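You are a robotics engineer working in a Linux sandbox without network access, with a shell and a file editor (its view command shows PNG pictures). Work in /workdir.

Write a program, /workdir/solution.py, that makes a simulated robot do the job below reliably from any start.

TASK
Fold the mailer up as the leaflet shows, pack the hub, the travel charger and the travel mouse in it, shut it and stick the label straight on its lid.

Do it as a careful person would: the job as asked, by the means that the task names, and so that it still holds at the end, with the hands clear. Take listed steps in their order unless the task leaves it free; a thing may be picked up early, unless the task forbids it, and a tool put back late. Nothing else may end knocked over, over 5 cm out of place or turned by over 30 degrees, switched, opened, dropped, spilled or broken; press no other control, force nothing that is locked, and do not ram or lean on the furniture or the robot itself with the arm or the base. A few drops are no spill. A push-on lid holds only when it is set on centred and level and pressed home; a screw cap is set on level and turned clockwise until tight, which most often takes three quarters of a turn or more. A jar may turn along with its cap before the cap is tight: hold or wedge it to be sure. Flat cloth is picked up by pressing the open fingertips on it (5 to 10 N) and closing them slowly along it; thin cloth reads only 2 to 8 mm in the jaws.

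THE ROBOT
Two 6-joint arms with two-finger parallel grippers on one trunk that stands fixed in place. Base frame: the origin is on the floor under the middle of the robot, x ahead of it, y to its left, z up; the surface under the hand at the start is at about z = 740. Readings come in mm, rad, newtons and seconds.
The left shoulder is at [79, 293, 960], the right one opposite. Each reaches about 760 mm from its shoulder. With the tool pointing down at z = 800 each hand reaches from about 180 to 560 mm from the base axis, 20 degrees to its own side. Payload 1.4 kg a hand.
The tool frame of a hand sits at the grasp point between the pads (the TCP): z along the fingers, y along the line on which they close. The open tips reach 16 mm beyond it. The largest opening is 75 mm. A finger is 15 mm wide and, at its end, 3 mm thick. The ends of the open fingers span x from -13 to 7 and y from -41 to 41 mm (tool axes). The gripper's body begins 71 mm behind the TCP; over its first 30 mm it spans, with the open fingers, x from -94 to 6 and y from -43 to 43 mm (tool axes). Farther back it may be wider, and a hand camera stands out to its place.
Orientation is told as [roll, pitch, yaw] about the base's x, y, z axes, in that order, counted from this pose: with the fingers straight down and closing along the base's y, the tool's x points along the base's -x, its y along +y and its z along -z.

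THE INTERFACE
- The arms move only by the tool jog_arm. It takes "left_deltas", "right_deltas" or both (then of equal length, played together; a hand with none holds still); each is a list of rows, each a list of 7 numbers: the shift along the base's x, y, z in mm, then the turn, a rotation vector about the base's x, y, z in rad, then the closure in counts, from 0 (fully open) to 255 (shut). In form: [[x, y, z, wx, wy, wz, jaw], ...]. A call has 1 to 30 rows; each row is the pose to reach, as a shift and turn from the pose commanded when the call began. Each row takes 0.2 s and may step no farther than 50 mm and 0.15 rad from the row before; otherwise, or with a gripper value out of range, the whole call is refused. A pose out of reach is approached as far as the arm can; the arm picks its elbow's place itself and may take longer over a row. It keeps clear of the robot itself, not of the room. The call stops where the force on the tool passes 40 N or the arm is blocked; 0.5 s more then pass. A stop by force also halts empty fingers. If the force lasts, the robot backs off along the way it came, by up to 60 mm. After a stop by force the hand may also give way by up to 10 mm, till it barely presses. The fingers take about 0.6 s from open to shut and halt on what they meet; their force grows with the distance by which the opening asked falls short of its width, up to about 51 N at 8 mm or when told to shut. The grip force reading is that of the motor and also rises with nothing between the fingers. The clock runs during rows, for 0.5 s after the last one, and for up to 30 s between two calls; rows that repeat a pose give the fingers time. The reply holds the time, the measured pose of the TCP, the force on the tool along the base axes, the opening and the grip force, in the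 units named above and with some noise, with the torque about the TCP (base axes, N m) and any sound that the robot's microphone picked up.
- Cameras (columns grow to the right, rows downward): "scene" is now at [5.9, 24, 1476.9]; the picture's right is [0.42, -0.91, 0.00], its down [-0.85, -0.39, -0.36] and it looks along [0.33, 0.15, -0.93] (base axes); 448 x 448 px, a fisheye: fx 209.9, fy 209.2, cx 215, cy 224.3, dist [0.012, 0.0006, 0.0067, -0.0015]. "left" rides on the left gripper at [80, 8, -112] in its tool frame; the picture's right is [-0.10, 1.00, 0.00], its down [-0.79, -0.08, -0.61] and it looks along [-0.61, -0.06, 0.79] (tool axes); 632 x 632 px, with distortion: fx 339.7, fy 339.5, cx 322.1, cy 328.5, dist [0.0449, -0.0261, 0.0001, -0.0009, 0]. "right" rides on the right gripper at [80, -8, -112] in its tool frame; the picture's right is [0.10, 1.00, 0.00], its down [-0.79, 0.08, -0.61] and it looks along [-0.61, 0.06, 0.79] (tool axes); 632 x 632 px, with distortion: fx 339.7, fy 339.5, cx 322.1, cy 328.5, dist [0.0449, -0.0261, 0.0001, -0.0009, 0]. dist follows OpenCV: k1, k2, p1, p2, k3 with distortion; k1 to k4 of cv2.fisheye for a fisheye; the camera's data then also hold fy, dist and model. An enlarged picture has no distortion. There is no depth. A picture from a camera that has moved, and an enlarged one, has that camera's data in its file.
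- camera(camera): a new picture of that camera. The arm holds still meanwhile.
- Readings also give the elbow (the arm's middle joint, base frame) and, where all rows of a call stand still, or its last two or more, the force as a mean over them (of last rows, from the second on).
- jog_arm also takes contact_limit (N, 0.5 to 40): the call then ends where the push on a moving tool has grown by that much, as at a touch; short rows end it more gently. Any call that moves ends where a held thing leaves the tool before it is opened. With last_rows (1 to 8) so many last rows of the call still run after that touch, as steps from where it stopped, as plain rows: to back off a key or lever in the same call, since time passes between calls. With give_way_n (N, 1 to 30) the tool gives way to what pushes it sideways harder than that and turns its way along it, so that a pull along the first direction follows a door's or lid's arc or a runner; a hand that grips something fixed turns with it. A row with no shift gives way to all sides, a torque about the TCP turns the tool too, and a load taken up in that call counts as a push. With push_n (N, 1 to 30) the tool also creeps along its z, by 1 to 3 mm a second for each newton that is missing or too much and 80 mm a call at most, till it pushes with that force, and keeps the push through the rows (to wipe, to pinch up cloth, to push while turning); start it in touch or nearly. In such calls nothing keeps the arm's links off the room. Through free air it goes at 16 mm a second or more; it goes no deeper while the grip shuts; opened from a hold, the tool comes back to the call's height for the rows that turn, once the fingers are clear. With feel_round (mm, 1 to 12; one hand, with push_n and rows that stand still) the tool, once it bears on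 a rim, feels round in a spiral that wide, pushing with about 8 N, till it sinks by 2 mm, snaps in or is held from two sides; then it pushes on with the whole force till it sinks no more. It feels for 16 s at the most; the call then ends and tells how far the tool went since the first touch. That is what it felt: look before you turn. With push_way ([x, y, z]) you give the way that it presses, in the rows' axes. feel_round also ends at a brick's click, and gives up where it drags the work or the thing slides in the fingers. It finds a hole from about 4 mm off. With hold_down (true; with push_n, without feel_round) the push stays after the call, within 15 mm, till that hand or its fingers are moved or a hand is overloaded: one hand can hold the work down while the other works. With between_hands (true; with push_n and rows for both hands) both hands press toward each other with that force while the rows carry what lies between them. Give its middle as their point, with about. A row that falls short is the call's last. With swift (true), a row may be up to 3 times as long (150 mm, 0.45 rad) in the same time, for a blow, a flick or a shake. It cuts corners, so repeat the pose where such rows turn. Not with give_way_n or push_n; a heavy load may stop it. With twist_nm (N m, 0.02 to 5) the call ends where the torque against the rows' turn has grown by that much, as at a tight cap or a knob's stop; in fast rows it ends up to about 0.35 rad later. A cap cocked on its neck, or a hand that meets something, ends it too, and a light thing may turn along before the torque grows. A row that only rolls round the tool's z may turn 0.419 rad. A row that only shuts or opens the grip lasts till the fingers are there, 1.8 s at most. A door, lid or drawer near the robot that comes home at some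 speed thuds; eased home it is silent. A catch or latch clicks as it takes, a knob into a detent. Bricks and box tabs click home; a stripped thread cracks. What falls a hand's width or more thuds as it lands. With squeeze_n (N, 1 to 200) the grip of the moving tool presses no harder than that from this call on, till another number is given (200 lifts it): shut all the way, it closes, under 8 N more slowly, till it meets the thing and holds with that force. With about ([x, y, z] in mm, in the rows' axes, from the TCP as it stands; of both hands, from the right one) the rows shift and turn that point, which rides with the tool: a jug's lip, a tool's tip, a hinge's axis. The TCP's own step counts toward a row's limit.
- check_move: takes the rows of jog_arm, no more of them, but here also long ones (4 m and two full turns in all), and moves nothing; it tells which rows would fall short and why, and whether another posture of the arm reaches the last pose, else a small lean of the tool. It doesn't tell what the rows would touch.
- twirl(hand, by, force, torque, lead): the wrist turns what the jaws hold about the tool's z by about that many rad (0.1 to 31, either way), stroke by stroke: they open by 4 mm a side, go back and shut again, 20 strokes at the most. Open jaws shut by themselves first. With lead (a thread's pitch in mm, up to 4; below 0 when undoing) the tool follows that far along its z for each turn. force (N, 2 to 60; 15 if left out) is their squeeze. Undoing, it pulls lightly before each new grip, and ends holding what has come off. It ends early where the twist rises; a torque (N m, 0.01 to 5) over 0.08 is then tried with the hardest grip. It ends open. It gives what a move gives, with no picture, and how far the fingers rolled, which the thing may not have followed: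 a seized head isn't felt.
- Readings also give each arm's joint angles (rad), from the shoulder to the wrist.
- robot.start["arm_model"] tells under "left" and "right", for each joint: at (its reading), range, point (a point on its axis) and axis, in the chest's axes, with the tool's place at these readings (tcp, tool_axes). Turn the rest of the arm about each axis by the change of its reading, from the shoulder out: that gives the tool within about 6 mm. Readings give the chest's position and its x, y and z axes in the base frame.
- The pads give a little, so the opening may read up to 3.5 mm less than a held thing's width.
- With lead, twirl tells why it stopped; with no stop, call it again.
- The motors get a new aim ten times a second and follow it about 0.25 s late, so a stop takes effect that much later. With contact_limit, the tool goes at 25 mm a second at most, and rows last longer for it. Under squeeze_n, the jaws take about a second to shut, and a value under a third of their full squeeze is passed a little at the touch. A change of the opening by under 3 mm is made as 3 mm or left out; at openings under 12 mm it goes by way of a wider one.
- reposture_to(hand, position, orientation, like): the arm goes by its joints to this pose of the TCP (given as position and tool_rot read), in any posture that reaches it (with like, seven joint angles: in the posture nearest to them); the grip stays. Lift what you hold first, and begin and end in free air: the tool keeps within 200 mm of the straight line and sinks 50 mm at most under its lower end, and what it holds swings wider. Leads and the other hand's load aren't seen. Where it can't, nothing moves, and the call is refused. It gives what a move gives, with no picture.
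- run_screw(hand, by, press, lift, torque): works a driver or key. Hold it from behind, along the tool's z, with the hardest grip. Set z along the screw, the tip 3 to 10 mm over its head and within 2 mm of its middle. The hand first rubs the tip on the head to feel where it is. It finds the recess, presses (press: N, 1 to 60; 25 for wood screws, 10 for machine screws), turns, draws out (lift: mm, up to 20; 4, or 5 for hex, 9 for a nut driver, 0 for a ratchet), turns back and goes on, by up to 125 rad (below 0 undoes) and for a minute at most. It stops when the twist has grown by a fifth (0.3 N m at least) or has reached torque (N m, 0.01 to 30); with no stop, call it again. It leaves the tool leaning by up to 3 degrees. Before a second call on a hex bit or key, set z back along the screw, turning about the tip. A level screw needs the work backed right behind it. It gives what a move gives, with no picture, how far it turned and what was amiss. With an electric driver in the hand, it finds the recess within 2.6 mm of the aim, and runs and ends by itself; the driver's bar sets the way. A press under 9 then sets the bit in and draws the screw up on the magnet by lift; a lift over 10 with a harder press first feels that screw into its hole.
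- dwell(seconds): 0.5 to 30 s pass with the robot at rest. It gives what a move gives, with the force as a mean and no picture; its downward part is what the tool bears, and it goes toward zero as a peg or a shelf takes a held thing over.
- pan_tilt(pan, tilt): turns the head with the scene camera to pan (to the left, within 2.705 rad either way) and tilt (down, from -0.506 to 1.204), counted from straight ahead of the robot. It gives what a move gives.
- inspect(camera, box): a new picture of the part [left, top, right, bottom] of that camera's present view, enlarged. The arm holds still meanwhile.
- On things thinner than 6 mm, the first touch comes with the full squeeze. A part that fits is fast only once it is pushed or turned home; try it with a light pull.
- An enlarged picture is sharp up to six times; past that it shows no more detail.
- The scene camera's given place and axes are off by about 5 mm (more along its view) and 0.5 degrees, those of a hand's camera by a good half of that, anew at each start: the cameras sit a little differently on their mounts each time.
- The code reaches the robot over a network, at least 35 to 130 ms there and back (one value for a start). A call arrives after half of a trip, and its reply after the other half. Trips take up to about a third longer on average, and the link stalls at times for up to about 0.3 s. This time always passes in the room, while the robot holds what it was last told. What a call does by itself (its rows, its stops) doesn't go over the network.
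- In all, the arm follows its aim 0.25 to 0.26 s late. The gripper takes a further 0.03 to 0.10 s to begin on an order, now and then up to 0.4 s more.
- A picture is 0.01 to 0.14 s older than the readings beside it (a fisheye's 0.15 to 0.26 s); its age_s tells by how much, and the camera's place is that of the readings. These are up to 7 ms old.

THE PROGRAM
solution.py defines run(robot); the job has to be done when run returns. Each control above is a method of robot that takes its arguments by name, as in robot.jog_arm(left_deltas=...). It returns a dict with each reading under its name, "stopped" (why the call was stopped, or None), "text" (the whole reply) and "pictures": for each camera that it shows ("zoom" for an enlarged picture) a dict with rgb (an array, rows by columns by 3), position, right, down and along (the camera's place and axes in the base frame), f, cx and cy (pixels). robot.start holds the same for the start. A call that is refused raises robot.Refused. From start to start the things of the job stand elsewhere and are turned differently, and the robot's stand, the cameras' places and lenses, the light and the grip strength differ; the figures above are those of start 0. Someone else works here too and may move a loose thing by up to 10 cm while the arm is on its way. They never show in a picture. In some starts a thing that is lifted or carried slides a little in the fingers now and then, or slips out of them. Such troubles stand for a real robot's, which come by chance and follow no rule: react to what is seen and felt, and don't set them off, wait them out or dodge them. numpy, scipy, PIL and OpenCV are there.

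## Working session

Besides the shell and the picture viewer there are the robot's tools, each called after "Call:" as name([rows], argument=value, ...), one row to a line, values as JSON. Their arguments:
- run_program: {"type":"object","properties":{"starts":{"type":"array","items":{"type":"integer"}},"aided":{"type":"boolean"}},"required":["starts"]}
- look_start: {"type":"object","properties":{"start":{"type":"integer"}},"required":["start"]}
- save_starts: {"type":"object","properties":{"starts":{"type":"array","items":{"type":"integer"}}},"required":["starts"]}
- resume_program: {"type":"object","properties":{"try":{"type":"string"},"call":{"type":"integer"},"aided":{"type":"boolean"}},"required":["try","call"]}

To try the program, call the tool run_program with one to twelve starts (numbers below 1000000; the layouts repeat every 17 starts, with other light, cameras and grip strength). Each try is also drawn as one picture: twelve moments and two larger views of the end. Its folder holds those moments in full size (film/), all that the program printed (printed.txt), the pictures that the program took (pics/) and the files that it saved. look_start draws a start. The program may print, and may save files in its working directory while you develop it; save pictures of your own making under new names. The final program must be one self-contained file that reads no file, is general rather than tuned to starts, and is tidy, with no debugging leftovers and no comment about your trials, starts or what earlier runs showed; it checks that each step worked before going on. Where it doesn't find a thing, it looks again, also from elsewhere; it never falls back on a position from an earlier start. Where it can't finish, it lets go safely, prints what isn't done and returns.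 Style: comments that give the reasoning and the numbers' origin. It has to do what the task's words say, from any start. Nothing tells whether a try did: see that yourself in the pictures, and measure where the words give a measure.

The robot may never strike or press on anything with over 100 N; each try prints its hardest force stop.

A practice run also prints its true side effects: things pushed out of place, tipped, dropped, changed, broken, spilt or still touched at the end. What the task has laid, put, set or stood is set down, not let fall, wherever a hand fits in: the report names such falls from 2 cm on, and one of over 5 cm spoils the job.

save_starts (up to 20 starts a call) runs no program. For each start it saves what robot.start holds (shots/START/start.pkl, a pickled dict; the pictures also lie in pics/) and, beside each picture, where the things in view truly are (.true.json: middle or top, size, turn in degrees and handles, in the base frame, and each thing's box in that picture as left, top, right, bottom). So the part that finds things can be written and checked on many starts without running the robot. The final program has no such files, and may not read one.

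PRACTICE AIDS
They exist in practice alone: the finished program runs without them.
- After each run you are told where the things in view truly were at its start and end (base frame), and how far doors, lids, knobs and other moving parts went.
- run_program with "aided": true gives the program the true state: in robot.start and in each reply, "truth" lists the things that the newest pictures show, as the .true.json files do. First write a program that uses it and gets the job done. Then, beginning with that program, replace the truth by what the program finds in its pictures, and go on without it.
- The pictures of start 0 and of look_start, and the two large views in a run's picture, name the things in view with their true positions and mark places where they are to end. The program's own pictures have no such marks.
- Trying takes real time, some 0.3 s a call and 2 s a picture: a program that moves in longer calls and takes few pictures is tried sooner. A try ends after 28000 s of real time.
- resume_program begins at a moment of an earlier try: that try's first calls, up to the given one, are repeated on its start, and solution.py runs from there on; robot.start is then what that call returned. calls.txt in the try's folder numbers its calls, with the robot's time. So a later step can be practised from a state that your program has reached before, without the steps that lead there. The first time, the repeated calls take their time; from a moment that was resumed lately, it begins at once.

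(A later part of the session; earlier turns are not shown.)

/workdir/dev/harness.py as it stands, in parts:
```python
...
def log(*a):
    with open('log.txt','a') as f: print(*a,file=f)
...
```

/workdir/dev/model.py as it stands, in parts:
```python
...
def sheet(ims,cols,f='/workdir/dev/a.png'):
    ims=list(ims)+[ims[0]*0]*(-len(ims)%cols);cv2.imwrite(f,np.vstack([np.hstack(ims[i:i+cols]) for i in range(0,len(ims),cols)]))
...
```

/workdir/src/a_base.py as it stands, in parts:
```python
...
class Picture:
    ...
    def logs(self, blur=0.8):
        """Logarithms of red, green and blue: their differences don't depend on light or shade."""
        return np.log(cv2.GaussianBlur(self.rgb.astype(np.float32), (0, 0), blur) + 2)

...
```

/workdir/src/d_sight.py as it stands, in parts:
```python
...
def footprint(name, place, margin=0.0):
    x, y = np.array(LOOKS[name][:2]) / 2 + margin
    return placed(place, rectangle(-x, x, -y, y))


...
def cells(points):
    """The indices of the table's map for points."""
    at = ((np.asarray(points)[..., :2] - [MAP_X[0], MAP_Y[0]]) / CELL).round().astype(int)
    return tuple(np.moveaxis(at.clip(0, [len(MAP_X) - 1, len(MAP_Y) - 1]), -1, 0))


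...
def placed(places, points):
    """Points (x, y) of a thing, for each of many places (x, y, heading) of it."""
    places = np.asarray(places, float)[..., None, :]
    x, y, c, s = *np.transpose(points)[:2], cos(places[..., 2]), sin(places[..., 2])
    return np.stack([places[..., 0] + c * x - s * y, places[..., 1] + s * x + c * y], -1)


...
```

Call:
run_program(starts=[0,1,2,3,4,5,6,7,8], aided=true)

```text
start 0: the program ran to its end; ended at 86 s after 65 calls; force stops 0; side effects: none; picture: runs/079_start0/film.png
truly, at the start (base frame, mm): mailer middle [472.0, 66.0, 741.0], turned 54.0 degrees; hub middle [414.0, 405.0, 748.0], turned -14.0 degrees; mailer inside top [469.0, 69.0, 743.0], turned 54.0 degrees; travel charger middle [306.0, -187.0, 751.0], turned -113.0 degrees; travel mouse middle [601.0, 321.0, 752.0], turned -124.0 degrees; label middle [531.0, -356.0, 815.0], turned -105.0 degrees; mailer lid middle [336.0, 165.0, 741.0], turned to -0.0 degrees (shut 90.0, open 0.0); mailer back wall middle [404.0, 116.0, 741.0], turned to -0.0 degrees (shut 90.0, open 0.0); mailer tuck flap middle [272.0, 212.0, 741.0], turned to -0.0 degrees (shut 90.0, open 0.0); mailer right lid wing middle [402.0, 257.0, 741.0], turned to 0.0 degrees (shut 90.0, open 0.0); mailer left lid wing middle [269.0, 75.0, 741.0], turned to 0.0 degrees (shut 90.0, open 0.0); mailer right back ear middle [478.0, 217.0, 741.0], turned to 0.0 degrees (shut 90.0, open 0.0); mailer left inner wall middle [358.0, -91.0, 741.0], turned to 0.0 degrees (shut 90.0, open 0.0); mailer left back ear middle [331.0, 15.0, 741.0], turned to 0.0 degrees (shut 90.0, open 0.0); mailer left wall top middle [376.0, -66.0, 741.0], turned to 0.0 degrees (shut 90.0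, open 0.0); mailer left outer wall middle [395.0, -40.0, 741.0], turned to -0.0 degrees (shut 90.0, open 0.0)
truly, at the end (base frame, mm): mailer middle [472.0, 66.0, 741.0], turned 54.0 degrees; hub middle [414.0, 405.0, 748.0], turned -14.0 degrees; mailer inside top [469.0, 69.0, 743.0], turned 54.0 degrees; travel charger middle [306.0, -187.0, 751.0], turned -113.0 degrees; travel mouse middle [601.0, 321.0, 752.0], turned -124.0 degrees; label middle [531.0, -356.0, 815.0], turned -105.0 degrees; orange clip caddy middle [290.0, 400.0, 759.0], turned -84.0 degrees; mailer tuck flap middle [272.0, 212.0, 741.0], turned to -0.0 degrees (shut 90.0, open 0.0)
truly, parts that move: mailer lid turns from 90 (shut) to 0 (open) degrees: -0 at the start, -0 to -0 on the way, -0 at the end; mailer back wall turns from 90 (shut) to 0 (open) degrees: -0 at the start, -0 to -0 on the way, -0 at the end; mailer tuck flap turns from 90 (shut) to 0 (open) degrees: -0 at the start, -0 to -0 on the way, -0 at the end; mailer right lid wing turns from 90 (shut) to 0 (open) degrees: 0 at the start, 0 to 0 on the way, 0 at the end; mailer left lid wing turns from 90 (shut) to 0 (open) degrees: 0 at the start, 0 to 0 on the way, 0 at the end; mailer right back ear turns from 90 (shut) to 0 (open) degrees: 0 at the start, 0 to 0 on the way, 0 at the end; mailer left inner wall turns from 90 (shut) to 0 (open) degrees: 0 at the start, 0 to 0 on the way, 0 at the end; mailer left back ear turns from 90 (shut) to 0 (open) degrees: 0 at the start, 0 to 0 on the way, 0 at the end

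start 1: the program ran to its end; ended at 82 s after 56 calls; force stops 0; side effects: none; picture: runs/079_start1/film.png
truly, at the start (base frame, mm): mailer middle [419.0, 37.0, 741.0], turned -91.0 degrees; hub middle [558.0, 265.0, 748.0], turned -106.0 degrees; mailer inside top [423.0, 37.0, 743.0], turned -91.0 degrees; travel charger middle [346.0, -248.0, 751.0], turned -26.0 degrees; travel mouse middle [473.0, 427.0, 752.0], turned -119.0 degrees; label middle [657.0, -173.0, 815.0], turned -52.0 degrees; mailer right front ear middle [333.0, -86.0, 741.0], turned to -0.0 degrees (shut 90.0, open 0.0); mailer right wall top middle [416.0, -127.0, 741.0], turned to 0.0 degrees (shut 90.0, open 0.0); mailer right outer wall middle [417.0, -95.0, 741.0], turned to -0.0 degrees (shut 90.0, open 0.0); mailer right inner wall middle [416.0, -158.0, 741.0], turned to 0.0 degrees (shut 90.0, open 0.0); mailer left front ear middle [337.0, 163.0, 741.0], turned to -0.0 degrees (shut 90.0, open 0.0); mailer front wall middle [334.0, 39.0, 741.0], turned to 0.0 degrees (shut 90.0, open 0.0); mailer left outer wall middle [421.0, 169.0, 741.0], turned to -0.0 degrees (shut 90.0, open 0.0); mailer left wall top middle [421.0, 201.0, 741.0], turned to 0.0 degrees (shut 90.0, open 0.0); mailer left inner wall middle [421.0, 232.0, 741.0], turned to 0.0 degrees (shut 90.0, open 0.0); mailer right back ear middle [500.0, -89.0, 741.0], turned to 0.0 degrees (shut 90.0, open 0.0)
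truly, at the end (base frame, mm): mailer middle [419.0, 37.0, 741.0], turned -91.0 degrees; hub middle [558.0, 265.0, 748.0], turned -106.0 degrees; mailer inside top [423.0, 37.0, 743.0], turned -91.0 degrees; travel charger middle [346.0, -248.0, 751.0], turned -26.0 degrees; travel mouse middle [473.0, 427.0, 752.0], turned -119.0 degrees; label middle [657.0, -173.0, 815.0], turned -52.0 degrees; orange clip caddy middle [340.0, 450.0, 759.0], turned -84.0 degrees; mailer left inner wall middle [421.0, 232.0, 741.0], turned to 0.0 degrees (shut 90.0, open 0.0); mailer left front ear middle [337.0, 163.0, 741.0], turned to -0.0 degrees (shut 90.0, open 0.0); mailer left wall top middle [421.0, 201.0, 741.0], turned to 0.0 degrees (shut 90.0, open 0.0); mailer left outer wall middle [421.0, 169.0, 741.0], turned to -0.0 degrees (shut 90.0, open 0.0); mailer right inner wall middle [416.0, -158.0, 741.0], turned to 0.0 degrees (shut 90.0, open 0.0); mailer right wall top middle [416.0, -127.0, 741.0], turned to 0.0 degrees (shut 90.0, open 0.0); mailer right front ear middle [333.0, -86.0, 741.0], turned to -0.0 degrees (shut 90.0, open 0.0)
truly, parts that move: mailer right front ear turns from 90 (shut) to 0 (open) degrees: -0 at the start, -0 to -0 on the way, -0 at the end; mailer right wall top turns from 90 (shut) to 0 (open) degrees: 0 at the start, 0 to 0 on the way, 0 at the end; mailer right outer wall turns from 90 (shut) to 0 (open) degrees: -0 at the start, -0 to -0 on the way, -0 at the end; mailer right inner wall turns from 90 (shut) to 0 (open) degrees: 0 at the start, 0 to 0 on the way, 0 at the end; mailer left front ear turns from 90 (shut) to 0 (open) degrees: -0 at the start, -0 to -0 on the way, -0 at the end; mailer front wall turns from 90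 (shut) to 0 (open) degrees: 0 at the start, 0 to 0 on the way, 0 at the end; mailer left outer wall turns from 90 (shut) to 0 (open) degrees: -0 at the start, -0 to -0 on the way, -0 at the end; mailer left wall top turns from 90 (shut) to 0 (open) degrees: 0 at the start, 0 to 0 on the way, 0 at the end

start 2: the program ran to its end; ended at 83 s after 56 calls; force stops 0; side effects: none; picture: runs/079_start2/film.png
truly, at the start (base frame, mm): mailer middle [435.0, 22.0, 741.0], turned 164.0 degrees; hub middle [351.0, 223.0, 748.0], turned -82.0 degrees; mailer inside top [434.0, 18.0, 743.0], turned 164.0 degrees; travel charger middle [322.0, -296.0, 751.0], turned -152.0 degrees; travel mouse middle [535.0, 248.0, 752.0], turned -135.0 degrees; label middle [488.0, -443.0, 815.0], turned -71.0 degrees; mailer right outer wall middle [308.0, 57.0, 741.0], turned to -0.0 degrees (shut 90.0, open 0.0); mailer tuck flap middle [367.0, -217.0, 741.0], turned to -0.0 degrees (shut 90.0, open 0.0); mailer right wall top middle [277.0, 66.0, 741.0], turned to 0.0 degrees (shut 90.0, open 0.0); mailer right front ear middle [337.0, 136.0, 741.0], turned to -0.0 degrees (shut 90.0, open 0.0); mailer right inner wall middle [247.0, 74.0, 741.0], turned to 0.0 degrees (shut 90.0, open 0.0); mailer lid middle [389.0, -141.0, 741.0], turned to -0.0 degrees (shut 90.0, open 0.0); mailer right back ear middle [292.0, -25.0, 741.0], turned to 0.0 degrees (shut 90.0, open 0.0); mailer right lid wing middle [280.0, -111.0, 741.0], turned to 0.0 degrees (shut 90.0, open 0.0); mailer front wall middle [458.0, 103.0, 741.0], turned to 0.0 degrees (shut 90.0, open 0.0); mailer left lid wing middle [497.0, -172.0, 741.0], turned to 0.0 degrees (shut 90.0, open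 0.0)
truly, at the end (base frame, mm): mailer middle [435.0, 22.0, 741.0], turned 164.0 degrees; hub middle [351.0, 223.0, 748.0], turned -82.0 degrees; mailer inside top [434.0, 18.0, 743.0], turned 164.0 degrees; travel charger middle [322.0, -296.0, 751.0], turned -152.0 degrees; travel mouse middle [535.0, 248.0, 752.0], turned -135.0 degrees; label middle [488.0, -443.0, 815.0], turned -71.0 degrees; orange clip caddy middle [290.0, 350.0, 759.0], turned -84.0 degrees; mailer tuck flap middle [367.0, -217.0, 741.0], turned to -0.0 degrees (shut 90.0, open 0.0); label feeder middle [524.0, -431.0, 777.0], turned -71.0 degrees; mailer right front ear middle [337.0, 136.0, 741.0], turned to -0.0 degrees (shut 90.0, open 0.0); mailer right lid wing middle [280.0, -111.0, 741.0], turned to 0.0 degrees (shut 90.0, open 0.0); mailer lid middle [389.0, -141.0, 741.0], turned to -0.0 degrees (shut 90.0, open 0.0)
truly, parts that move: mailer right outer wall turns from 90 (shut) to 0 (open) degrees: -0 at the start, -0 to -0 on the way, -0 at the end; mailer tuck flap turns from 90 (shut) to 0 (open) degrees: -0 at the start, -0 to -0 on the way, -0 at the end; mailer right wall top turns from 90 (shut) to 0 (open) degrees: 0 at the start, 0 to 0 on the way, 0 at the end; mailer right front ear turns from 90 (shut) to 0 (open) degrees: -0 at the start, -0 to -0 on the way, -0 at the end; mailer right inner wall turns from 90 (shut) to 0 (open) degrees: 0 at the start, 0 to 0 on the way, 0 at the end; mailer lid turns from 90 (shut) to 0 (open) degrees: -0 at the start, -0 to -0 on the way, -0 at the end; mailer right back ear turns from 90 (shut) to 0 (open) degrees: 0 at the start, 0 to 0 on the way, 0 at the end; mailer right lid wing turns from 90 (shut) to 0 (open)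 degrees: 0 at the start, 0 to 0 on the way, 0 at the end

start 3: the program ran to its end; ended at 83 s after 56 calls; force stops 0; side effects: none; picture: runs/079_start3/film.png
truly, at the start (base frame, mm): mailer middle [315.0, -21.0, 741.0], turned -85.0 degrees; hub middle [334.0, 278.0, 748.0], turned 172.0 degrees; mailer inside top [319.0, -21.0, 743.0], turned -85.0 degrees; travel charger middle [288.0, -392.0, 751.0], turned -67.0 degrees; travel mouse middle [526.0, 177.0, 752.0], turned -99.0 degrees; label middle [393.0, -411.0, 815.0], turned -112.0 degrees; mailer left front ear middle [220.0, 96.0, 741.0], turned to -0.0 degrees (shut 90.0, open 0.0); mailer left outer wall middle [303.0, 110.0, 741.0], turned to -0.0 degrees (shut 90.0, open 0.0); mailer front wall middle [230.0, -29.0, 741.0], turned to 0.0 degrees (shut 90.0, open 0.0); mailer left wall top middle [300.0, 142.0, 741.0], turned to 0.0 degrees (shut 90.0, open 0.0); mailer left inner wall middle [297.0, 173.0, 741.0], turned to 0.0 degrees (shut 90.0, open 0.0); mailer right inner wall middle [332.0, -215.0, 741.0], turned to 0.0 degrees (shut 90.0, open 0.0); mailer left back ear middle [387.0, 111.0, 741.0], turned to 0.0 degrees (shut 90.0, open 0.0); mailer right wall top middle [329.0, -184.0, 741.0], turned to 0.0 degrees (shut 90.0, open 0.0); mailer back wall middle [400.0, -13.0, 741.0], turned to -0.0 degrees (shut 90.0, open 0.0); mailer right outer wall middle [327.0, -153.0, 741.0], turned to -0.0 degrees (shut 90.0, open 0.0)
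truly, at the end (base frame, mm): mailer middle [315.0, -21.0, 741.0], turned -85.0 degrees; hub middle [334.0, 278.0, 748.0], turned 172.0 degrees; mailer inside top [319.0, -21.0, 743.0], turned -85.0 degrees; travel charger middle [288.0, -392.0, 751.0], turned -67.0 degrees; travel mouse middle [526.0, 177.0, 752.0], turned -99.0 degrees; label middle [393.0, -411.0, 815.0], turned -112.0 degrees; orange clip caddy middle [290.0, 350.0, 759.0], turned -84.0 degrees; label feeder middle [428.0, -425.0, 777.0], turned -112.0 degrees; mailer right inner wall middle [332.0, -215.0, 741.0], turned to 0.0 degrees (shut 90.0, open 0.0); mailer left inner wall middle [297.0, 173.0, 741.0], turned to 0.0 degrees (shut 90.0, open 0.0); mailer right wall top middle [329.0, -184.0, 741.0], turned to 0.0 degrees (shut 90.0, open 0.0); mailer right front ear middle [243.0, -153.0, 741.0], turned to -0.0 degrees (shut 90.0, open 0.0); mailer left wall top middle [300.0, 142.0, 741.0], turned to 0.0 degrees (shut 90.0, open 0.0); mailer right outer wall middle [327.0, -153.0, 741.0], turned to -0.0 degrees (shut 90.0, open 0.0); mailer left outer wall middle [303.0, 110.0, 741.0], turned to -0.0 degrees (shut 90.0, open 0.0); mailer left front ear middle [220.0, 96.0, 741.0], turned to -0.0 degrees (shut 90.0, open 0.0)
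truly, parts that move: mailer left front ear turns from 90 (shut) to 0 (open) degrees: -0 at the start, -0 to -0 on the way, -0 at the end; mailer left outer wall turns from 90 (shut) to 0 (open) degrees: -0 at the start, -0 to -0 on the way, -0 at the end; mailer front wall turns from 90 (shut) to 0 (open) degrees: 0 at the start, 0 to 0 on the way, 0 at the end; mailer left wall top turns from 90 (shut) to 0 (open) degrees: 0 at the start, 0 to 0 on the way, 0 at the end; mailer left inner wall turns from 90 (shut) to 0 (open) degrees: 0 at the start, 0 to 0 on the way, 0 at the end; mailer right inner wall turns from 90 (shut) to 0 (open) degrees: 0 at the start, 0 to 0 on the way, 0 at the end; mailer left back ear turns from 90 (shut) to 0 (open) degrees: 0 at the start, 0 to 0 on the way, 0 at the end; mailer right wall top turns from 90 (shut) to 0 (open) degrees: 0 at the start, 0 to 0 on the way, 0 at the end

start 4: the program ran to its end; ended at 81 s after 56 calls; force stops 0; side effects: none; picture: runs/079_start4/film.png
truly, at the start (base frame, mm): mailer middle [394.0, -4.0, 741.0], turned -104.0 degrees; hub middle [432.0, 314.0, 748.0], turned 101.0 degrees; mailer inside top [397.0, -5.0, 743.0], turned -104.0 degrees; travel charger middle [374.0, -386.0, 751.0], turned -171.0 degrees; travel mouse middle [529.0, 340.0, 752.0], turned -67.0 degrees; label middle [494.0, -256.0, 815.0], turned -119.0 degrees; mailer right front ear middle [282.0, -105.0, 741.0], turned to -0.0 degrees (shut 90.0, open 0.0); mailer right outer wall middle [361.0, -132.0, 741.0], turned to -0.0 degrees (shut 90.0, open 0.0); mailer right wall top middle [354.0, -163.0, 741.0], turned to 0.0 degrees (shut 90.0, open 0.0); mailer right inner wall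 middle [346.0, -194.0, 741.0], turned to 0.0 degrees (shut 90.0, open 0.0); mailer right back ear middle [444.0, -146.0, 741.0], turned to 0.0 degrees (shut 90.0, open 0.0); mailer front wall middle [311.0, 16.0, 741.0], turned to 0.0 degrees (shut 90.0, open 0.0); orange clip caddy middle [340.0, 400.0, 759.0], turned -84.0 degrees; mailer back wall middle [476.0, -25.0, 741.0], turned to -0.0 degrees (shut 90.0, open 0.0); mailer right lid wing middle [531.0, -155.0, 741.0], turned to 0.0 degrees (shut 90.0, open 0.0); label feeder middle [526.0, -274.0, 777.0], turned -119.0 degrees
truly, at the end (base frame, mm): mailer middle [394.0, -4.0, 741.0], turned -104.0 degrees; hub middle [432.0, 314.0, 748.0], turned 101.0 degrees; mailer inside top [397.0, -5.0, 743.0], turned -104.0 degrees; travel charger middle [374.0, -386.0, 751.0], turned -171.0 degrees; travel mouse middle [529.0, 340.0, 752.0], turned -67.0 degrees; label middle [494.0, -256.0, 815.0], turned -119.0 degrees; orange clip caddy middle [340.0, 400.0, 759.0], turned -84.0 degrees; mailer right inner wall middle [346.0, -194.0, 741.0], turned to 0.0 degrees (shut 90.0, open 0.0); mailer right wall top middle [354.0, -163.0, 741.0], turned to 0.0 degrees (shut 90.0, open 0.0); label feeder middle [526.0, -274.0, 777.0], turned -119.0 degrees; mailer left front ear middle [343.0, 137.0, 741.0], turned to -0.0 degrees (shut 90.0, open 0.0); mailer left inner wall middle [441.0, 185.0, 741.0], turned to 0.0 degrees (shut 90.0, open 0.0); mailer right outer wall middle [361.0, -132.0, 741.0], turned to -0.0 degrees (shut 90.0, open 0.0); mailer right front ear middle [282.0, -105.0, 741.0], turned to -0.0 degrees (shut 90.0, open 0.0); mailer left wall top middle [433.0, 155.0, 741.0], turned to 0.0 degrees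 (shut 90.0, open 0.0); mailer right back ear middle [444.0, -146.0, 741.0], turned to 0.0 degrees (shut 90.0, open 0.0)
truly, parts that move: mailer right front ear turns from 90 (shut) to 0 (open) degrees: -0 at the start, -0 to -0 on the way, -0 at the end; mailer right outer wall turns from 90 (shut) to 0 (open) degrees: -0 at the start, -0 to -0 on the way, -0 at the end; mailer right wall top turns from 90 (shut) to 0 (open) degrees: 0 at the start, 0 to 0 on the way, 0 at the end; mailer right inner wall turns from 90 (shut) to 0 (open) degrees: 0 at the start, 0 to 0 on the way, 0 at the end; mailer right back ear turns from 90 (shut) to 0 (open) degrees: 0 at the start, 0 to 0 on the way, 0 at the end; mailer front wall turns from 90 (shut) to 0 (open) degrees: 0 at the start, 0 to 0 on the way, 0 at the end; mailer back wall turns from 90 (shut) to 0 (open) degrees: -0 at the start, -0 to -0 on the way, -0 at the end; mailer right lid wing turns from 90 (shut) to 0 (open) degrees: 0 at the start, 0 to 0 on the way, 0 at the end

start 5: the program ran to its end; ended at 89 s after 56 calls; force stops 0; side effects: none; picture: runs/079_start5/film.png
truly, at the start (base frame, mm): mailer middle [480.0, 81.0, 741.0], turned 146.0 degrees; hub middle [422.0, 401.0, 748.0], turned 172.0 degrees; mailer inside top [477.0, 77.0, 743.0], turned 146.0 degrees; travel charger middle [316.0, -321.0, 751.0], turned -165.0 degrees; travel mouse middle [503.0, 289.0, 752.0], turned 77.0 degrees; label middle [515.0, -237.0, 815.0], turned -97.0 degrees; mailer right inner wall middle [317.0, 189.0, 741.0], turned to 0.0 degrees (shut 90.0, open 0.0); mailer right wall top middle [343.0, 172.0, 741.0], turned to 0.0 degrees (shut 90.0, open 0.0); mailer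 right outer wall middle [370.0, 154.0, 741.0], turned to -0.0 degrees (shut 90.0, open 0.0); mailer right front ear middle [422.0, 220.0, 741.0], turned to -0.0 degrees (shut 90.0, open 0.0); mailer right back ear middle [329.0, 80.0, 741.0], turned to 0.0 degrees (shut 90.0, open 0.0); orange clip caddy middle [290.0, 400.0, 759.0], turned -84.0 degrees; mailer tuck flap middle [342.0, -126.0, 741.0], turned to -0.0 degrees (shut 90.0, open 0.0); mailer right lid wing middle [292.0, 2.0, 741.0], turned to 0.0 degrees (shut 90.0, open 0.0); mailer front wall middle [527.0, 151.0, 741.0], turned to 0.0 degrees (shut 90.0, open 0.0); mailer lid middle [386.0, -60.0, 741.0], turned to -0.0 degrees (shut 90.0, open 0.0)
truly, at the end (base frame, mm): mailer middle [480.0, 81.0, 741.0], turned 146.0 degrees; hub middle [422.0, 401.0, 748.0], turned 172.0 degrees; mailer inside top [477.0, 77.0, 743.0], turned 146.0 degrees; travel charger middle [316.0, -321.0, 751.0], turned -165.0 degrees; travel mouse middle [503.0, 289.0, 752.0], turned 77.0 degrees; label middle [515.0, -237.0, 815.0], turned -97.0 degrees; orange clip caddy middle [290.0, 400.0, 759.0], turned -84.0 degrees; mailer right inner wall middle [317.0, 189.0, 741.0], turned to 0.0 degrees (shut 90.0, open 0.0); mailer right front ear middle [422.0, 220.0, 741.0], turned to -0.0 degrees (shut 90.0, open 0.0); mailer right wall top middle [343.0, 172.0, 741.0], turned to 0.0 degrees (shut 90.0, open 0.0); mailer right outer wall middle [370.0, 154.0, 741.0], turned to -0.0 degrees (shut 90.0, open 0.0); mailer tuck flap middle [342.0, -126.0, 741.0], turned to -0.0 degrees (shut 90.0, open 0.0); label feeder middle [552.0, -242.0, 777.0], turned -97.0 degrees
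truly, parts that move: mailer right inner wall turns from 90 (shut) to 0 (open) degrees: 0 at the start, 0 to 0 on the way, 0 at the end; mailer right wall top turns from 90 (shut) to 0 (open) degrees: 0 at the start, 0 to 0 on the way, 0 at the end; mailer right outer wall turns from 90 (shut) to 0 (open) degrees: -0 at the start, -0 to -0 on the way, -0 at the end; mailer right front ear turns from 90 (shut) to 0 (open) degrees: -0 at the start, -0 to -0 on the way, -0 at the end; mailer right back ear turns from 90 (shut) to 0 (open) degrees: 0 at the start, 0 to 0 on the way, 0 at the end; mailer tuck flap turns from 90 (shut) to 0 (open) degrees: -0 at the start, -0 to -0 on the way, -0 at the end; mailer right lid wing turns from 90 (shut) to 0 (open) degrees: 0 at the start, 0 to 0 on the way, 0 at the end; mailer front wall turns from 90 (shut) to 0 (open) degrees: 0 at the start, 0 to 0 on the way, 0 at the end

start 6: the program ran to its end; ended at 82 s after 56 calls; force stops 0; side effects: none; picture: runs/079_start6/film.png
truly, at the start (base frame, mm): mailer middle [457.0, -67.0, 741.0], turned -159.0 degrees; hub middle [565.0, 141.0, 748.0], turned -79.0 degrees; mailer inside top [459.0, -71.0, 743.0], turned -159.0 degrees; travel charger middle [391.0, -544.0, 751.0], turned 140.0 degrees; travel mouse middle [327.0, 118.0, 752.0], turned -66.0 degrees; label middle [643.0, -379.0, 815.0], turned -118.0 degrees; mailer right front ear middle [310.0, -35.0, 741.0], turned to -0.0 degrees (shut 90.0, open 0.0); mailer front wall middle [426.0, 12.0, 741.0], turned to 0.0 degrees (shut 90.0, open 0.0); mailer right outer wall middle [334.0, -115.0, 741.0], turned to -0.0 degrees (shut 90.0, open 0.0); mailer right wall top middle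 [304.0, -127.0, 741.0], turned to 0.0 degrees (shut 90.0, open 0.0); mailer right inner wall middle [275.0, -138.0, 741.0], turned to 0.0 degrees (shut 90.0, open 0.0); orange clip caddy middle [340.0, 250.0, 759.0], turned -84.0 degrees; mailer right back ear middle [371.0, -190.0, 741.0], turned to 0.0 degrees (shut 90.0, open 0.0); mailer left front ear middle [543.0, 56.0, 741.0], turned to -0.0 degrees (shut 90.0, open 0.0); mailer back wall middle [488.0, -146.0, 741.0], turned to -0.0 degrees (shut 90.0, open 0.0); mailer left outer wall middle [580.0, -19.0, 741.0], turned to -0.0 degrees (shut 90.0, open 0.0)
truly, at the end (base frame, mm): mailer middle [457.0, -67.0, 741.0], turned -159.0 degrees; hub middle [565.0, 141.0, 748.0], turned -79.0 degrees; mailer inside top [459.0, -71.0, 743.0], turned -159.0 degrees; travel charger middle [391.0, -544.0, 751.0], turned 140.0 degrees; travel mouse middle [327.0, 118.0, 752.0], turned -66.0 degrees; label middle [643.0, -379.0, 815.0], turned -118.0 degrees; orange clip caddy middle [340.0, 250.0, 759.0], turned -84.0 degrees; mailer right lid wing middle [414.0, -266.0, 741.0], turned to 0.0 degrees (shut 90.0, open 0.0); mailer right back ear middle [371.0, -190.0, 741.0], turned to 0.0 degrees (shut 90.0, open 0.0); mailer right inner wall middle [275.0, -138.0, 741.0], turned to 0.0 degrees (shut 90.0, open 0.0); mailer right wall top middle [304.0, -127.0, 741.0], turned to 0.0 degrees (shut 90.0, open 0.0); mailer right outer wall middle [334.0, -115.0, 741.0], turned to -0.0 degrees (shut 90.0, open 0.0); mailer tuck flap middle [548.0, -298.0, 741.0], turned to -0.0 degrees (shut 90.0, open 0.0); mailer lid middle [518.0, -224.0, 741.0], turned to -0.0 degrees (shut 90.0, open 0.0)
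truly, parts that move: mailer right front ear turns from 90 (shut) to 0 (open) degrees: -0 at the start, -0 to -0 on the way, -0 at the end; mailer front wall turns from 90 (shut) to 0 (open) degrees: 0 at the start, 0 to 0 on the way, 0 at the end; mailer right outer wall turns from 90 (shut) to 0 (open) degrees: -0 at the start, -0 to -0 on the way, -0 at the end; mailer right wall top turns from 90 (shut) to 0 (open) degrees: 0 at the start, 0 to 0 on the way, 0 at the end; mailer right inner wall turns from 90 (shut) to 0 (open) degrees: 0 at the start, 0 to 0 on the way, 0 at the end; mailer right back ear turns from 90 (shut) to 0 (open) degrees: 0 at the start, 0 to 0 on the way, 0 at the end; mailer left front ear turns from 90 (shut) to 0 (open) degrees: -0 at the start, -0 to -0 on the way, -0 at the end; mailer back wall turns from 90 (shut) to 0 (open) degrees: -0 at the start, -0 to -0 on the way, -0 at the end

start 7: the program ran to its end; ended at 83 s after 58 calls; force stops 0; side effects: none; picture: runs/079_start7/film.png
truly, at the start (base frame, mm): mailer middle [358.0, -92.0, 741.0], turned -104.0 degrees; hub middle [520.0, 311.0, 748.0], turned -163.0 degrees; mailer inside top [362.0, -93.0, 743.0], turned -104.0 degrees; travel charger middle [306.0, -412.0, 751.0], turned -144.0 degrees; travel mouse middle [523.0, 188.0, 752.0], turned -72.0 degrees; label middle [630.0, -369.0, 815.0], turned -87.0 degrees; orange clip caddy middle [340.0, 300.0, 759.0], turned -84.0 degrees; mailer right outer wall middle [326.0, -220.0, 741.0], turned to -0.0 degrees (shut 90.0, open 0.0); mailer right wall top middle [318.0, -250.0, 741.0], turned to 0.0 degrees (shut 90.0, open 0.0); mailer right inner wall middle [311.0, -281.0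, 741.0], turned to 0.0 degrees (shut 90.0, open 0.0); mailer right front ear middle [247.0, -192.0, 741.0], turned to -0.0 degrees (shut 90.0, open 0.0); mailer right back ear middle [409.0, -233.0, 741.0], turned to 0.0 degrees (shut 90.0, open 0.0); mailer front wall middle [276.0, -71.0, 741.0], turned to 0.0 degrees (shut 90.0, open 0.0); mailer back wall middle [441.0, -112.0, 741.0], turned to -0.0 degrees (shut 90.0, open 0.0); mailer right lid wing middle [495.0, -242.0, 741.0], turned to 0.0 degrees (shut 90.0, open 0.0); mailer lid middle [522.0, -133.0, 741.0], turned to -0.0 degrees (shut 90.0, open 0.0)
truly, at the end (base frame, mm): mailer middle [358.0, -92.0, 741.0], turned -104.0 degrees; hub middle [520.0, 311.0, 748.0], turned -163.0 degrees; mailer inside top [362.0, -93.0, 743.0], turned -104.0 degrees; travel charger middle [306.0, -412.0, 751.0], turned -144.0 degrees; travel mouse middle [523.0, 188.0, 752.0], turned -72.0 degrees; label middle [630.0, -369.0, 815.0], turned -87.0 degrees; orange clip caddy middle [340.0, 300.0, 759.0], turned -84.0 degrees; mailer right inner wall middle [311.0, -281.0, 741.0], turned to 0.0 degrees (shut 90.0, open 0.0); mailer right wall top middle [318.0, -250.0, 741.0], turned to 0.0 degrees (shut 90.0, open 0.0); mailer right outer wall middle [326.0, -220.0, 741.0], turned to -0.0 degrees (shut 90.0, open 0.0); mailer right front ear middle [247.0, -192.0, 741.0], turned to -0.0 degrees (shut 90.0, open 0.0); mailer right back ear middle [409.0, -233.0, 741.0], turned to 0.0 degrees (shut 90.0, open 0.0); mailer right lid wing middle [495.0, -242.0, 741.0], turned to 0.0 degrees (shut 90.0, open 0.0)
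truly, parts that move: mailer right outer wall turns from 90 (shut) to 0 (open) degrees: -0 at the start, -0 to -0 on the way, -0 at the end; mailer right wall top turns from 90 (shut) to 0 (open) degrees: 0 at the start, 0 to 0 on the way, 0 at the end; mailer right inner wall turns from 90 (shut) to 0 (open) degrees: 0 at the start, 0 to 0 on the way, 0 at the end; mailer right front ear turns from 90 (shut) to 0 (open) degrees: -0 at the start, -0 to -0 on the way, -0 at the end; mailer right back ear turns from 90 (shut) to 0 (open) degrees: 0 at the start, 0 to 0 on the way, 0 at the end; mailer front wall turns from 90 (shut) to 0 (open) degrees: 0 at the start, 0 to 0 on the way, 0 at the end; mailer back wall turns from 90 (shut) to 0 (open) degrees: -0 at the start, -0 to -0 on the way, -0 at the end; mailer right lid wing turns from 90 (shut) to 0 (open) degrees: 0 at the start, 0 to 0 on the way, 0 at the end

start 8: the program ran to its end; ended at 88 s after 65 calls; force stops 0; side effects: none; picture: runs/079_start8/film.png
truly, at the start (base frame, mm): mailer middle [412.0, -159.0, 741.0], turned 19.0 degrees; hub middle [399.0, 338.0, 748.0], turned -67.0 degrees; mailer inside top [410.0, -156.0, 743.0], turned 19.0 degrees; travel charger middle [299.0, -445.0, 751.0], turned -27.0 degrees; travel mouse middle [463.0, 470.0, 752.0], turned 97.0 degrees; label middle [388.0, -397.0, 815.0], turned -81.0 degrees; orange clip caddy middle [290.0, 350.0, 759.0], turned -84.0 degrees; mailer left front ear middle [321.0, -279.0, 741.0], turned to -0.0 degrees (shut 90.0, open 0.0); mailer left outer wall middle [287.0, -203.0, 741.0], turned to -0.0 degrees (shut 90.0, open 0.0); mailer left wall top middle [257.0, -213.0, 741.0], turned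 to 0.0 degrees (shut 90.0, open 0.0); mailer front wall middle [439.0, -239.0, 741.0], turned to 0.0 degrees (shut 90.0, open 0.0); label feeder middle [425.0, -391.0, 777.0], turned -81.0 degrees; mailer left inner wall middle [227.0, -223.0, 741.0], turned to 0.0 degrees (shut 90.0, open 0.0); mailer left back ear middle [266.0, -121.0, 741.0], turned to 0.0 degrees (shut 90.0, open 0.0); mailer back wall middle [384.0, -79.0, 741.0], turned to -0.0 degrees (shut 90.0, open 0.0); mailer right front ear middle [557.0, -198.0, 741.0], turned to -0.0 degrees (shut 90.0, open 0.0)
truly, at the end (base frame, mm): mailer middle [412.0, -159.0, 741.0], turned 19.0 degrees; hub middle [399.0, 338.0, 748.0], turned -67.0 degrees; mailer inside top [410.0, -156.0, 743.0], turned 19.0 degrees; travel charger middle [299.0, -445.0, 751.0], turned -27.0 degrees; travel mouse middle [463.0, 470.0, 752.0], turned 97.0 degrees; label middle [388.0, -397.0, 815.0], turned -81.0 degrees; orange clip caddy middle [290.0, 350.0, 759.0], turned -84.0 degrees; label feeder middle [425.0, -391.0, 777.0], turned -81.0 degrees; mailer left front ear middle [321.0, -279.0, 741.0], turned to -0.0 degrees (shut 90.0, open 0.0); mailer left inner wall middle [227.0, -223.0, 741.0], turned to 0.0 degrees (shut 90.0, open 0.0); mailer left wall top middle [257.0, -213.0, 741.0], turned to 0.0 degrees (shut 90.0, open 0.0); mailer left outer wall middle [287.0, -203.0, 741.0], turned to -0.0 degrees (shut 90.0, open 0.0)
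truly, parts that move: mailer left front ear turns from 90 (shut) to 0 (open) degrees: -0 at the start, -0 to -0 on the way, -0 at the end; mailer left outer wall turns from 90 (shut) to 0 (open) degrees: -0 at the start, -0 to -0 on the way, -0 at the end; mailer left wall top turns from 90 (shut) to 0 (open) degrees: 0 at the start, 0 to 0 on the way, 0 at the end; mailer front wall turns from 90 (shut) to 0 (open) degrees: 0 at the start, 0 to 0 on the way, 0 at the end; mailer left inner wall turns from 90 (shut) to 0 (open) degrees: 0 at the start, 0 to 0 on the way, 0 at the end; mailer left back ear turns from 90 (shut) to 0 (open) degrees: 0 at the start, 0 to 0 on the way, 0 at the end; mailer back wall turns from 90 (shut) to 0 (open) degrees: -0 at the start, -0 to -0 on the way, -0 at the end; mailer right front ear turns from 90 (shut) to 0 (open) degrees: -0 at the start, -0 to -0 on the way, -0 at the end
```

```bash
cd /workdir && cat > dev/logs.sh <<'EOF'
#!/bin/bash
# logs.sh RUN [grep pattern]
cd /workdir; for r in $(ls -dv runs/$1*); do echo "== $r"; cat $r/log.txt | grep -v CHECKPOINT | grep -E "${2:-.}" | if [ -n "$Q" ]; then sed -E 's/ ([LR][FB]e|[LR][iot])=[-0-9]+//g'; else cat; fi | tr -s ' ' | cut -c1-${W:-230} | tail -${T:-1000}; done; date
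EOF
chmod +x dev/logs.sh; dev/logs.sh 079
cat > dev/maps.py <<'EOF'
from model import *
def job(s,run='*',n='*'):
    f=sorted(glob.glob(f'/workdir/ck/{run}_start{s}_{n}_*.pkl'),key=os.path.getmtime)[-1];return pickle.load(open(f,'rb'))[0]
def px(p): return np.int32(np.c_[cells(p)[::-1]])
def mapim(j,extra=(),needed=None):
    im=np.dstack([230-j.heights*2]*3).astype('u1').copy();im[MAP_X<j.edge]=(150,120,120)
    if needed is not None: im[...,0][needed>0]//=2
    cv2.fillPoly(im,[px(placed(j.place,OUTLINE))],(90,150,200))
    for n,p in j.things.items(): cv2.fillPoly(im,[px(footprint(n,p))],(200,80,0) if n!='label' else (255,255,255))
    for p in extra: cv2.polylines(im,[px(p)],True,(0,0,200))
    return im[::-1,::-1].copy()
if __name__=='__main__':
    sheet([cv2.resize(mapim(job(s,sys.argv[1])),None,fx=1.3,fy=1.3) for s in sys.argv[2:]],3)
EOF
cd dev; python3 maps.py 079 0 1 2 3 4 5 6 7 8
```

```text
== runs/079_start0
edge 204.0
[55] seek label (0.63,[ 536.6 -356.4 -14.9]) err[-0.1 0.2 -0.5]
[55] seek travel mouse (0.50,[597.9 320. -29.4]) err[-2.3 -1.1 4. ]
[55] seek travel charger (0.73,[ 310.5 -188.6 -22.5]) err[ 0.4 1.1 -0.1]
[64] seek hub (0.43,[410.5 401. -14.4]) err[-1.9 -2.3 -1. ]
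cpu 3.6560681760000002
== runs/079_start1
edge 253.0
[55] seek label (0.64,[ 659.9 -179.6 37.5]) err[ 0.1 0.1 -0.1]
[55] seek travel mouse (0.45,[478.5 419.4 -28.3]) err[-1.4 -2.2 1.1]
[55] seek travel charger (0.74,[ 348.4 -251.6 63.9]) err[0.2 0.9 0.3]
[55] seek hub (0.50,[563.1 256.4 73.9]) err[-0.7 -2.6 0.3]
cpu 2.926845493
== runs/079_start2
edge 198.0
[55] seek label (0.63,[ 482.1 -447.1 19.1]) err[-1.6 1.2 0.2]
[55] seek travel mouse (0.54,[531.3 242.5 -39.6]) err[-0.5 -0.2 5.5]
[55] seek travel charger (0.70,[ 317.5 -299.1 -62.4]) err[-0.5 1.9 -0.3]
[55] seek hub (0.46,[348.4 216. -82. ]) err[ 0.6 -2. 0.1]
cpu 4.83492736
== runs/079_start3
edge 201.0
[55] seek label (0.67,[ 391.6 -407.6 -22.4]) err[-0.6 0.6 -0.2]
[55] seek travel mouse (0.54,[525. 178.5 -7.5]) err[-2. -0.9 1.7]
[55] seek travel charger (0.70,[ 287.6 -387.5 23.2]) err[0.3 1.3 0.4]
[55] seek hub (0.44,[335.4 278.7 -7.8]) err[ 0.1 -2.3 0.4]
cpu 3.2402761829999998
== runs/079_start4
edge 249.0
[55] seek label (0.67,[ 490.1 -257.5 -28.6]) err[-0.3 1. 0.5]
[55] seek travel mouse (0.58,[522.9 336. 25.4]) err[-4. -1.4 2.5]
[55] seek travel charger (0.67,[ 371.6 -386.9 -82. ]) err[ 1.5 1.3 -0.9]
[55] seek hub (0.63,[430. 305.4 -78.5]) err[ 0.2 -6.3 0.6]
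cpu 3.056717933
== runs/079_start5
edge 194.0
[55] seek label (0.67,[ 507.4 -234.6 -6.5]) err[-2. -0. 0.1]
[55] seek travel mouse (0.50,[496.1 290.1 -8.9]) err[ 2. -1.2 3.7]
[55] seek travel charger (0.68,[ 309.5 -318.5 -74.5]) err[-1.4 1.3 0.1]
[55] seek hub (0.39,[413.9 402.4 -7.6]) err[ 1.5 -0.4 0. ]
cpu 4.96663666
== runs/079_start6
edge 253.0
[55] seek label (0.61,[ 646.6 -376.4 -27.4]) err[-1.6 -0.4 0.1]
[55] seek travel mouse (0.66,[328. 118.5 25.5]) err[-0. 0.2 1. ]
[55] seek travel charger (0.54,[ 395.1 -544. 51. ]) err[-2.5 -0.9 0.5]
[55] seek hub (0.49,[564.6 141.5 -78.9]) err[-1.2 -1.8 -0.4]
cpu 3.304612518
== runs/079_start7
edge 257.0
[57] seek label (0.61,[ 637.1 -365.5 3.6]) err[-0.3 0.3 0.3]
[57] seek travel mouse (0.55,[522.4 189.1 20.2]) err[-4.8 -1.5 1.9]
[57] seek travel charger (0.67,[ 315.6 -410.5 -52.8]) err[1.9 0.2 0.9]
[57] seek hub (0.49,[522. 312.4 17.6]) err[-1.5 -1.1 0.3]
cpu 2.479759687
== runs/079_start8
edge 199.0
[55] seek label (0.65,[ 386.3 -395.1 9.5]) err[0.8 0.3 0.4]
[55] seek travel mouse (0.44,[460. 470.8 13.1]) err[ 0.4 -0.9 6. ]
[55] seek travel charger (0.60,[ 297.4 -442.9 63.8]) err[0.9 0.6 0.7]
[64] seek hub (0.47,[397. 339. -67.6]) err[ 1.2 -0.6 -0.7]
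cpu 6.0703643419999995
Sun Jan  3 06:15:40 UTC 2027
```

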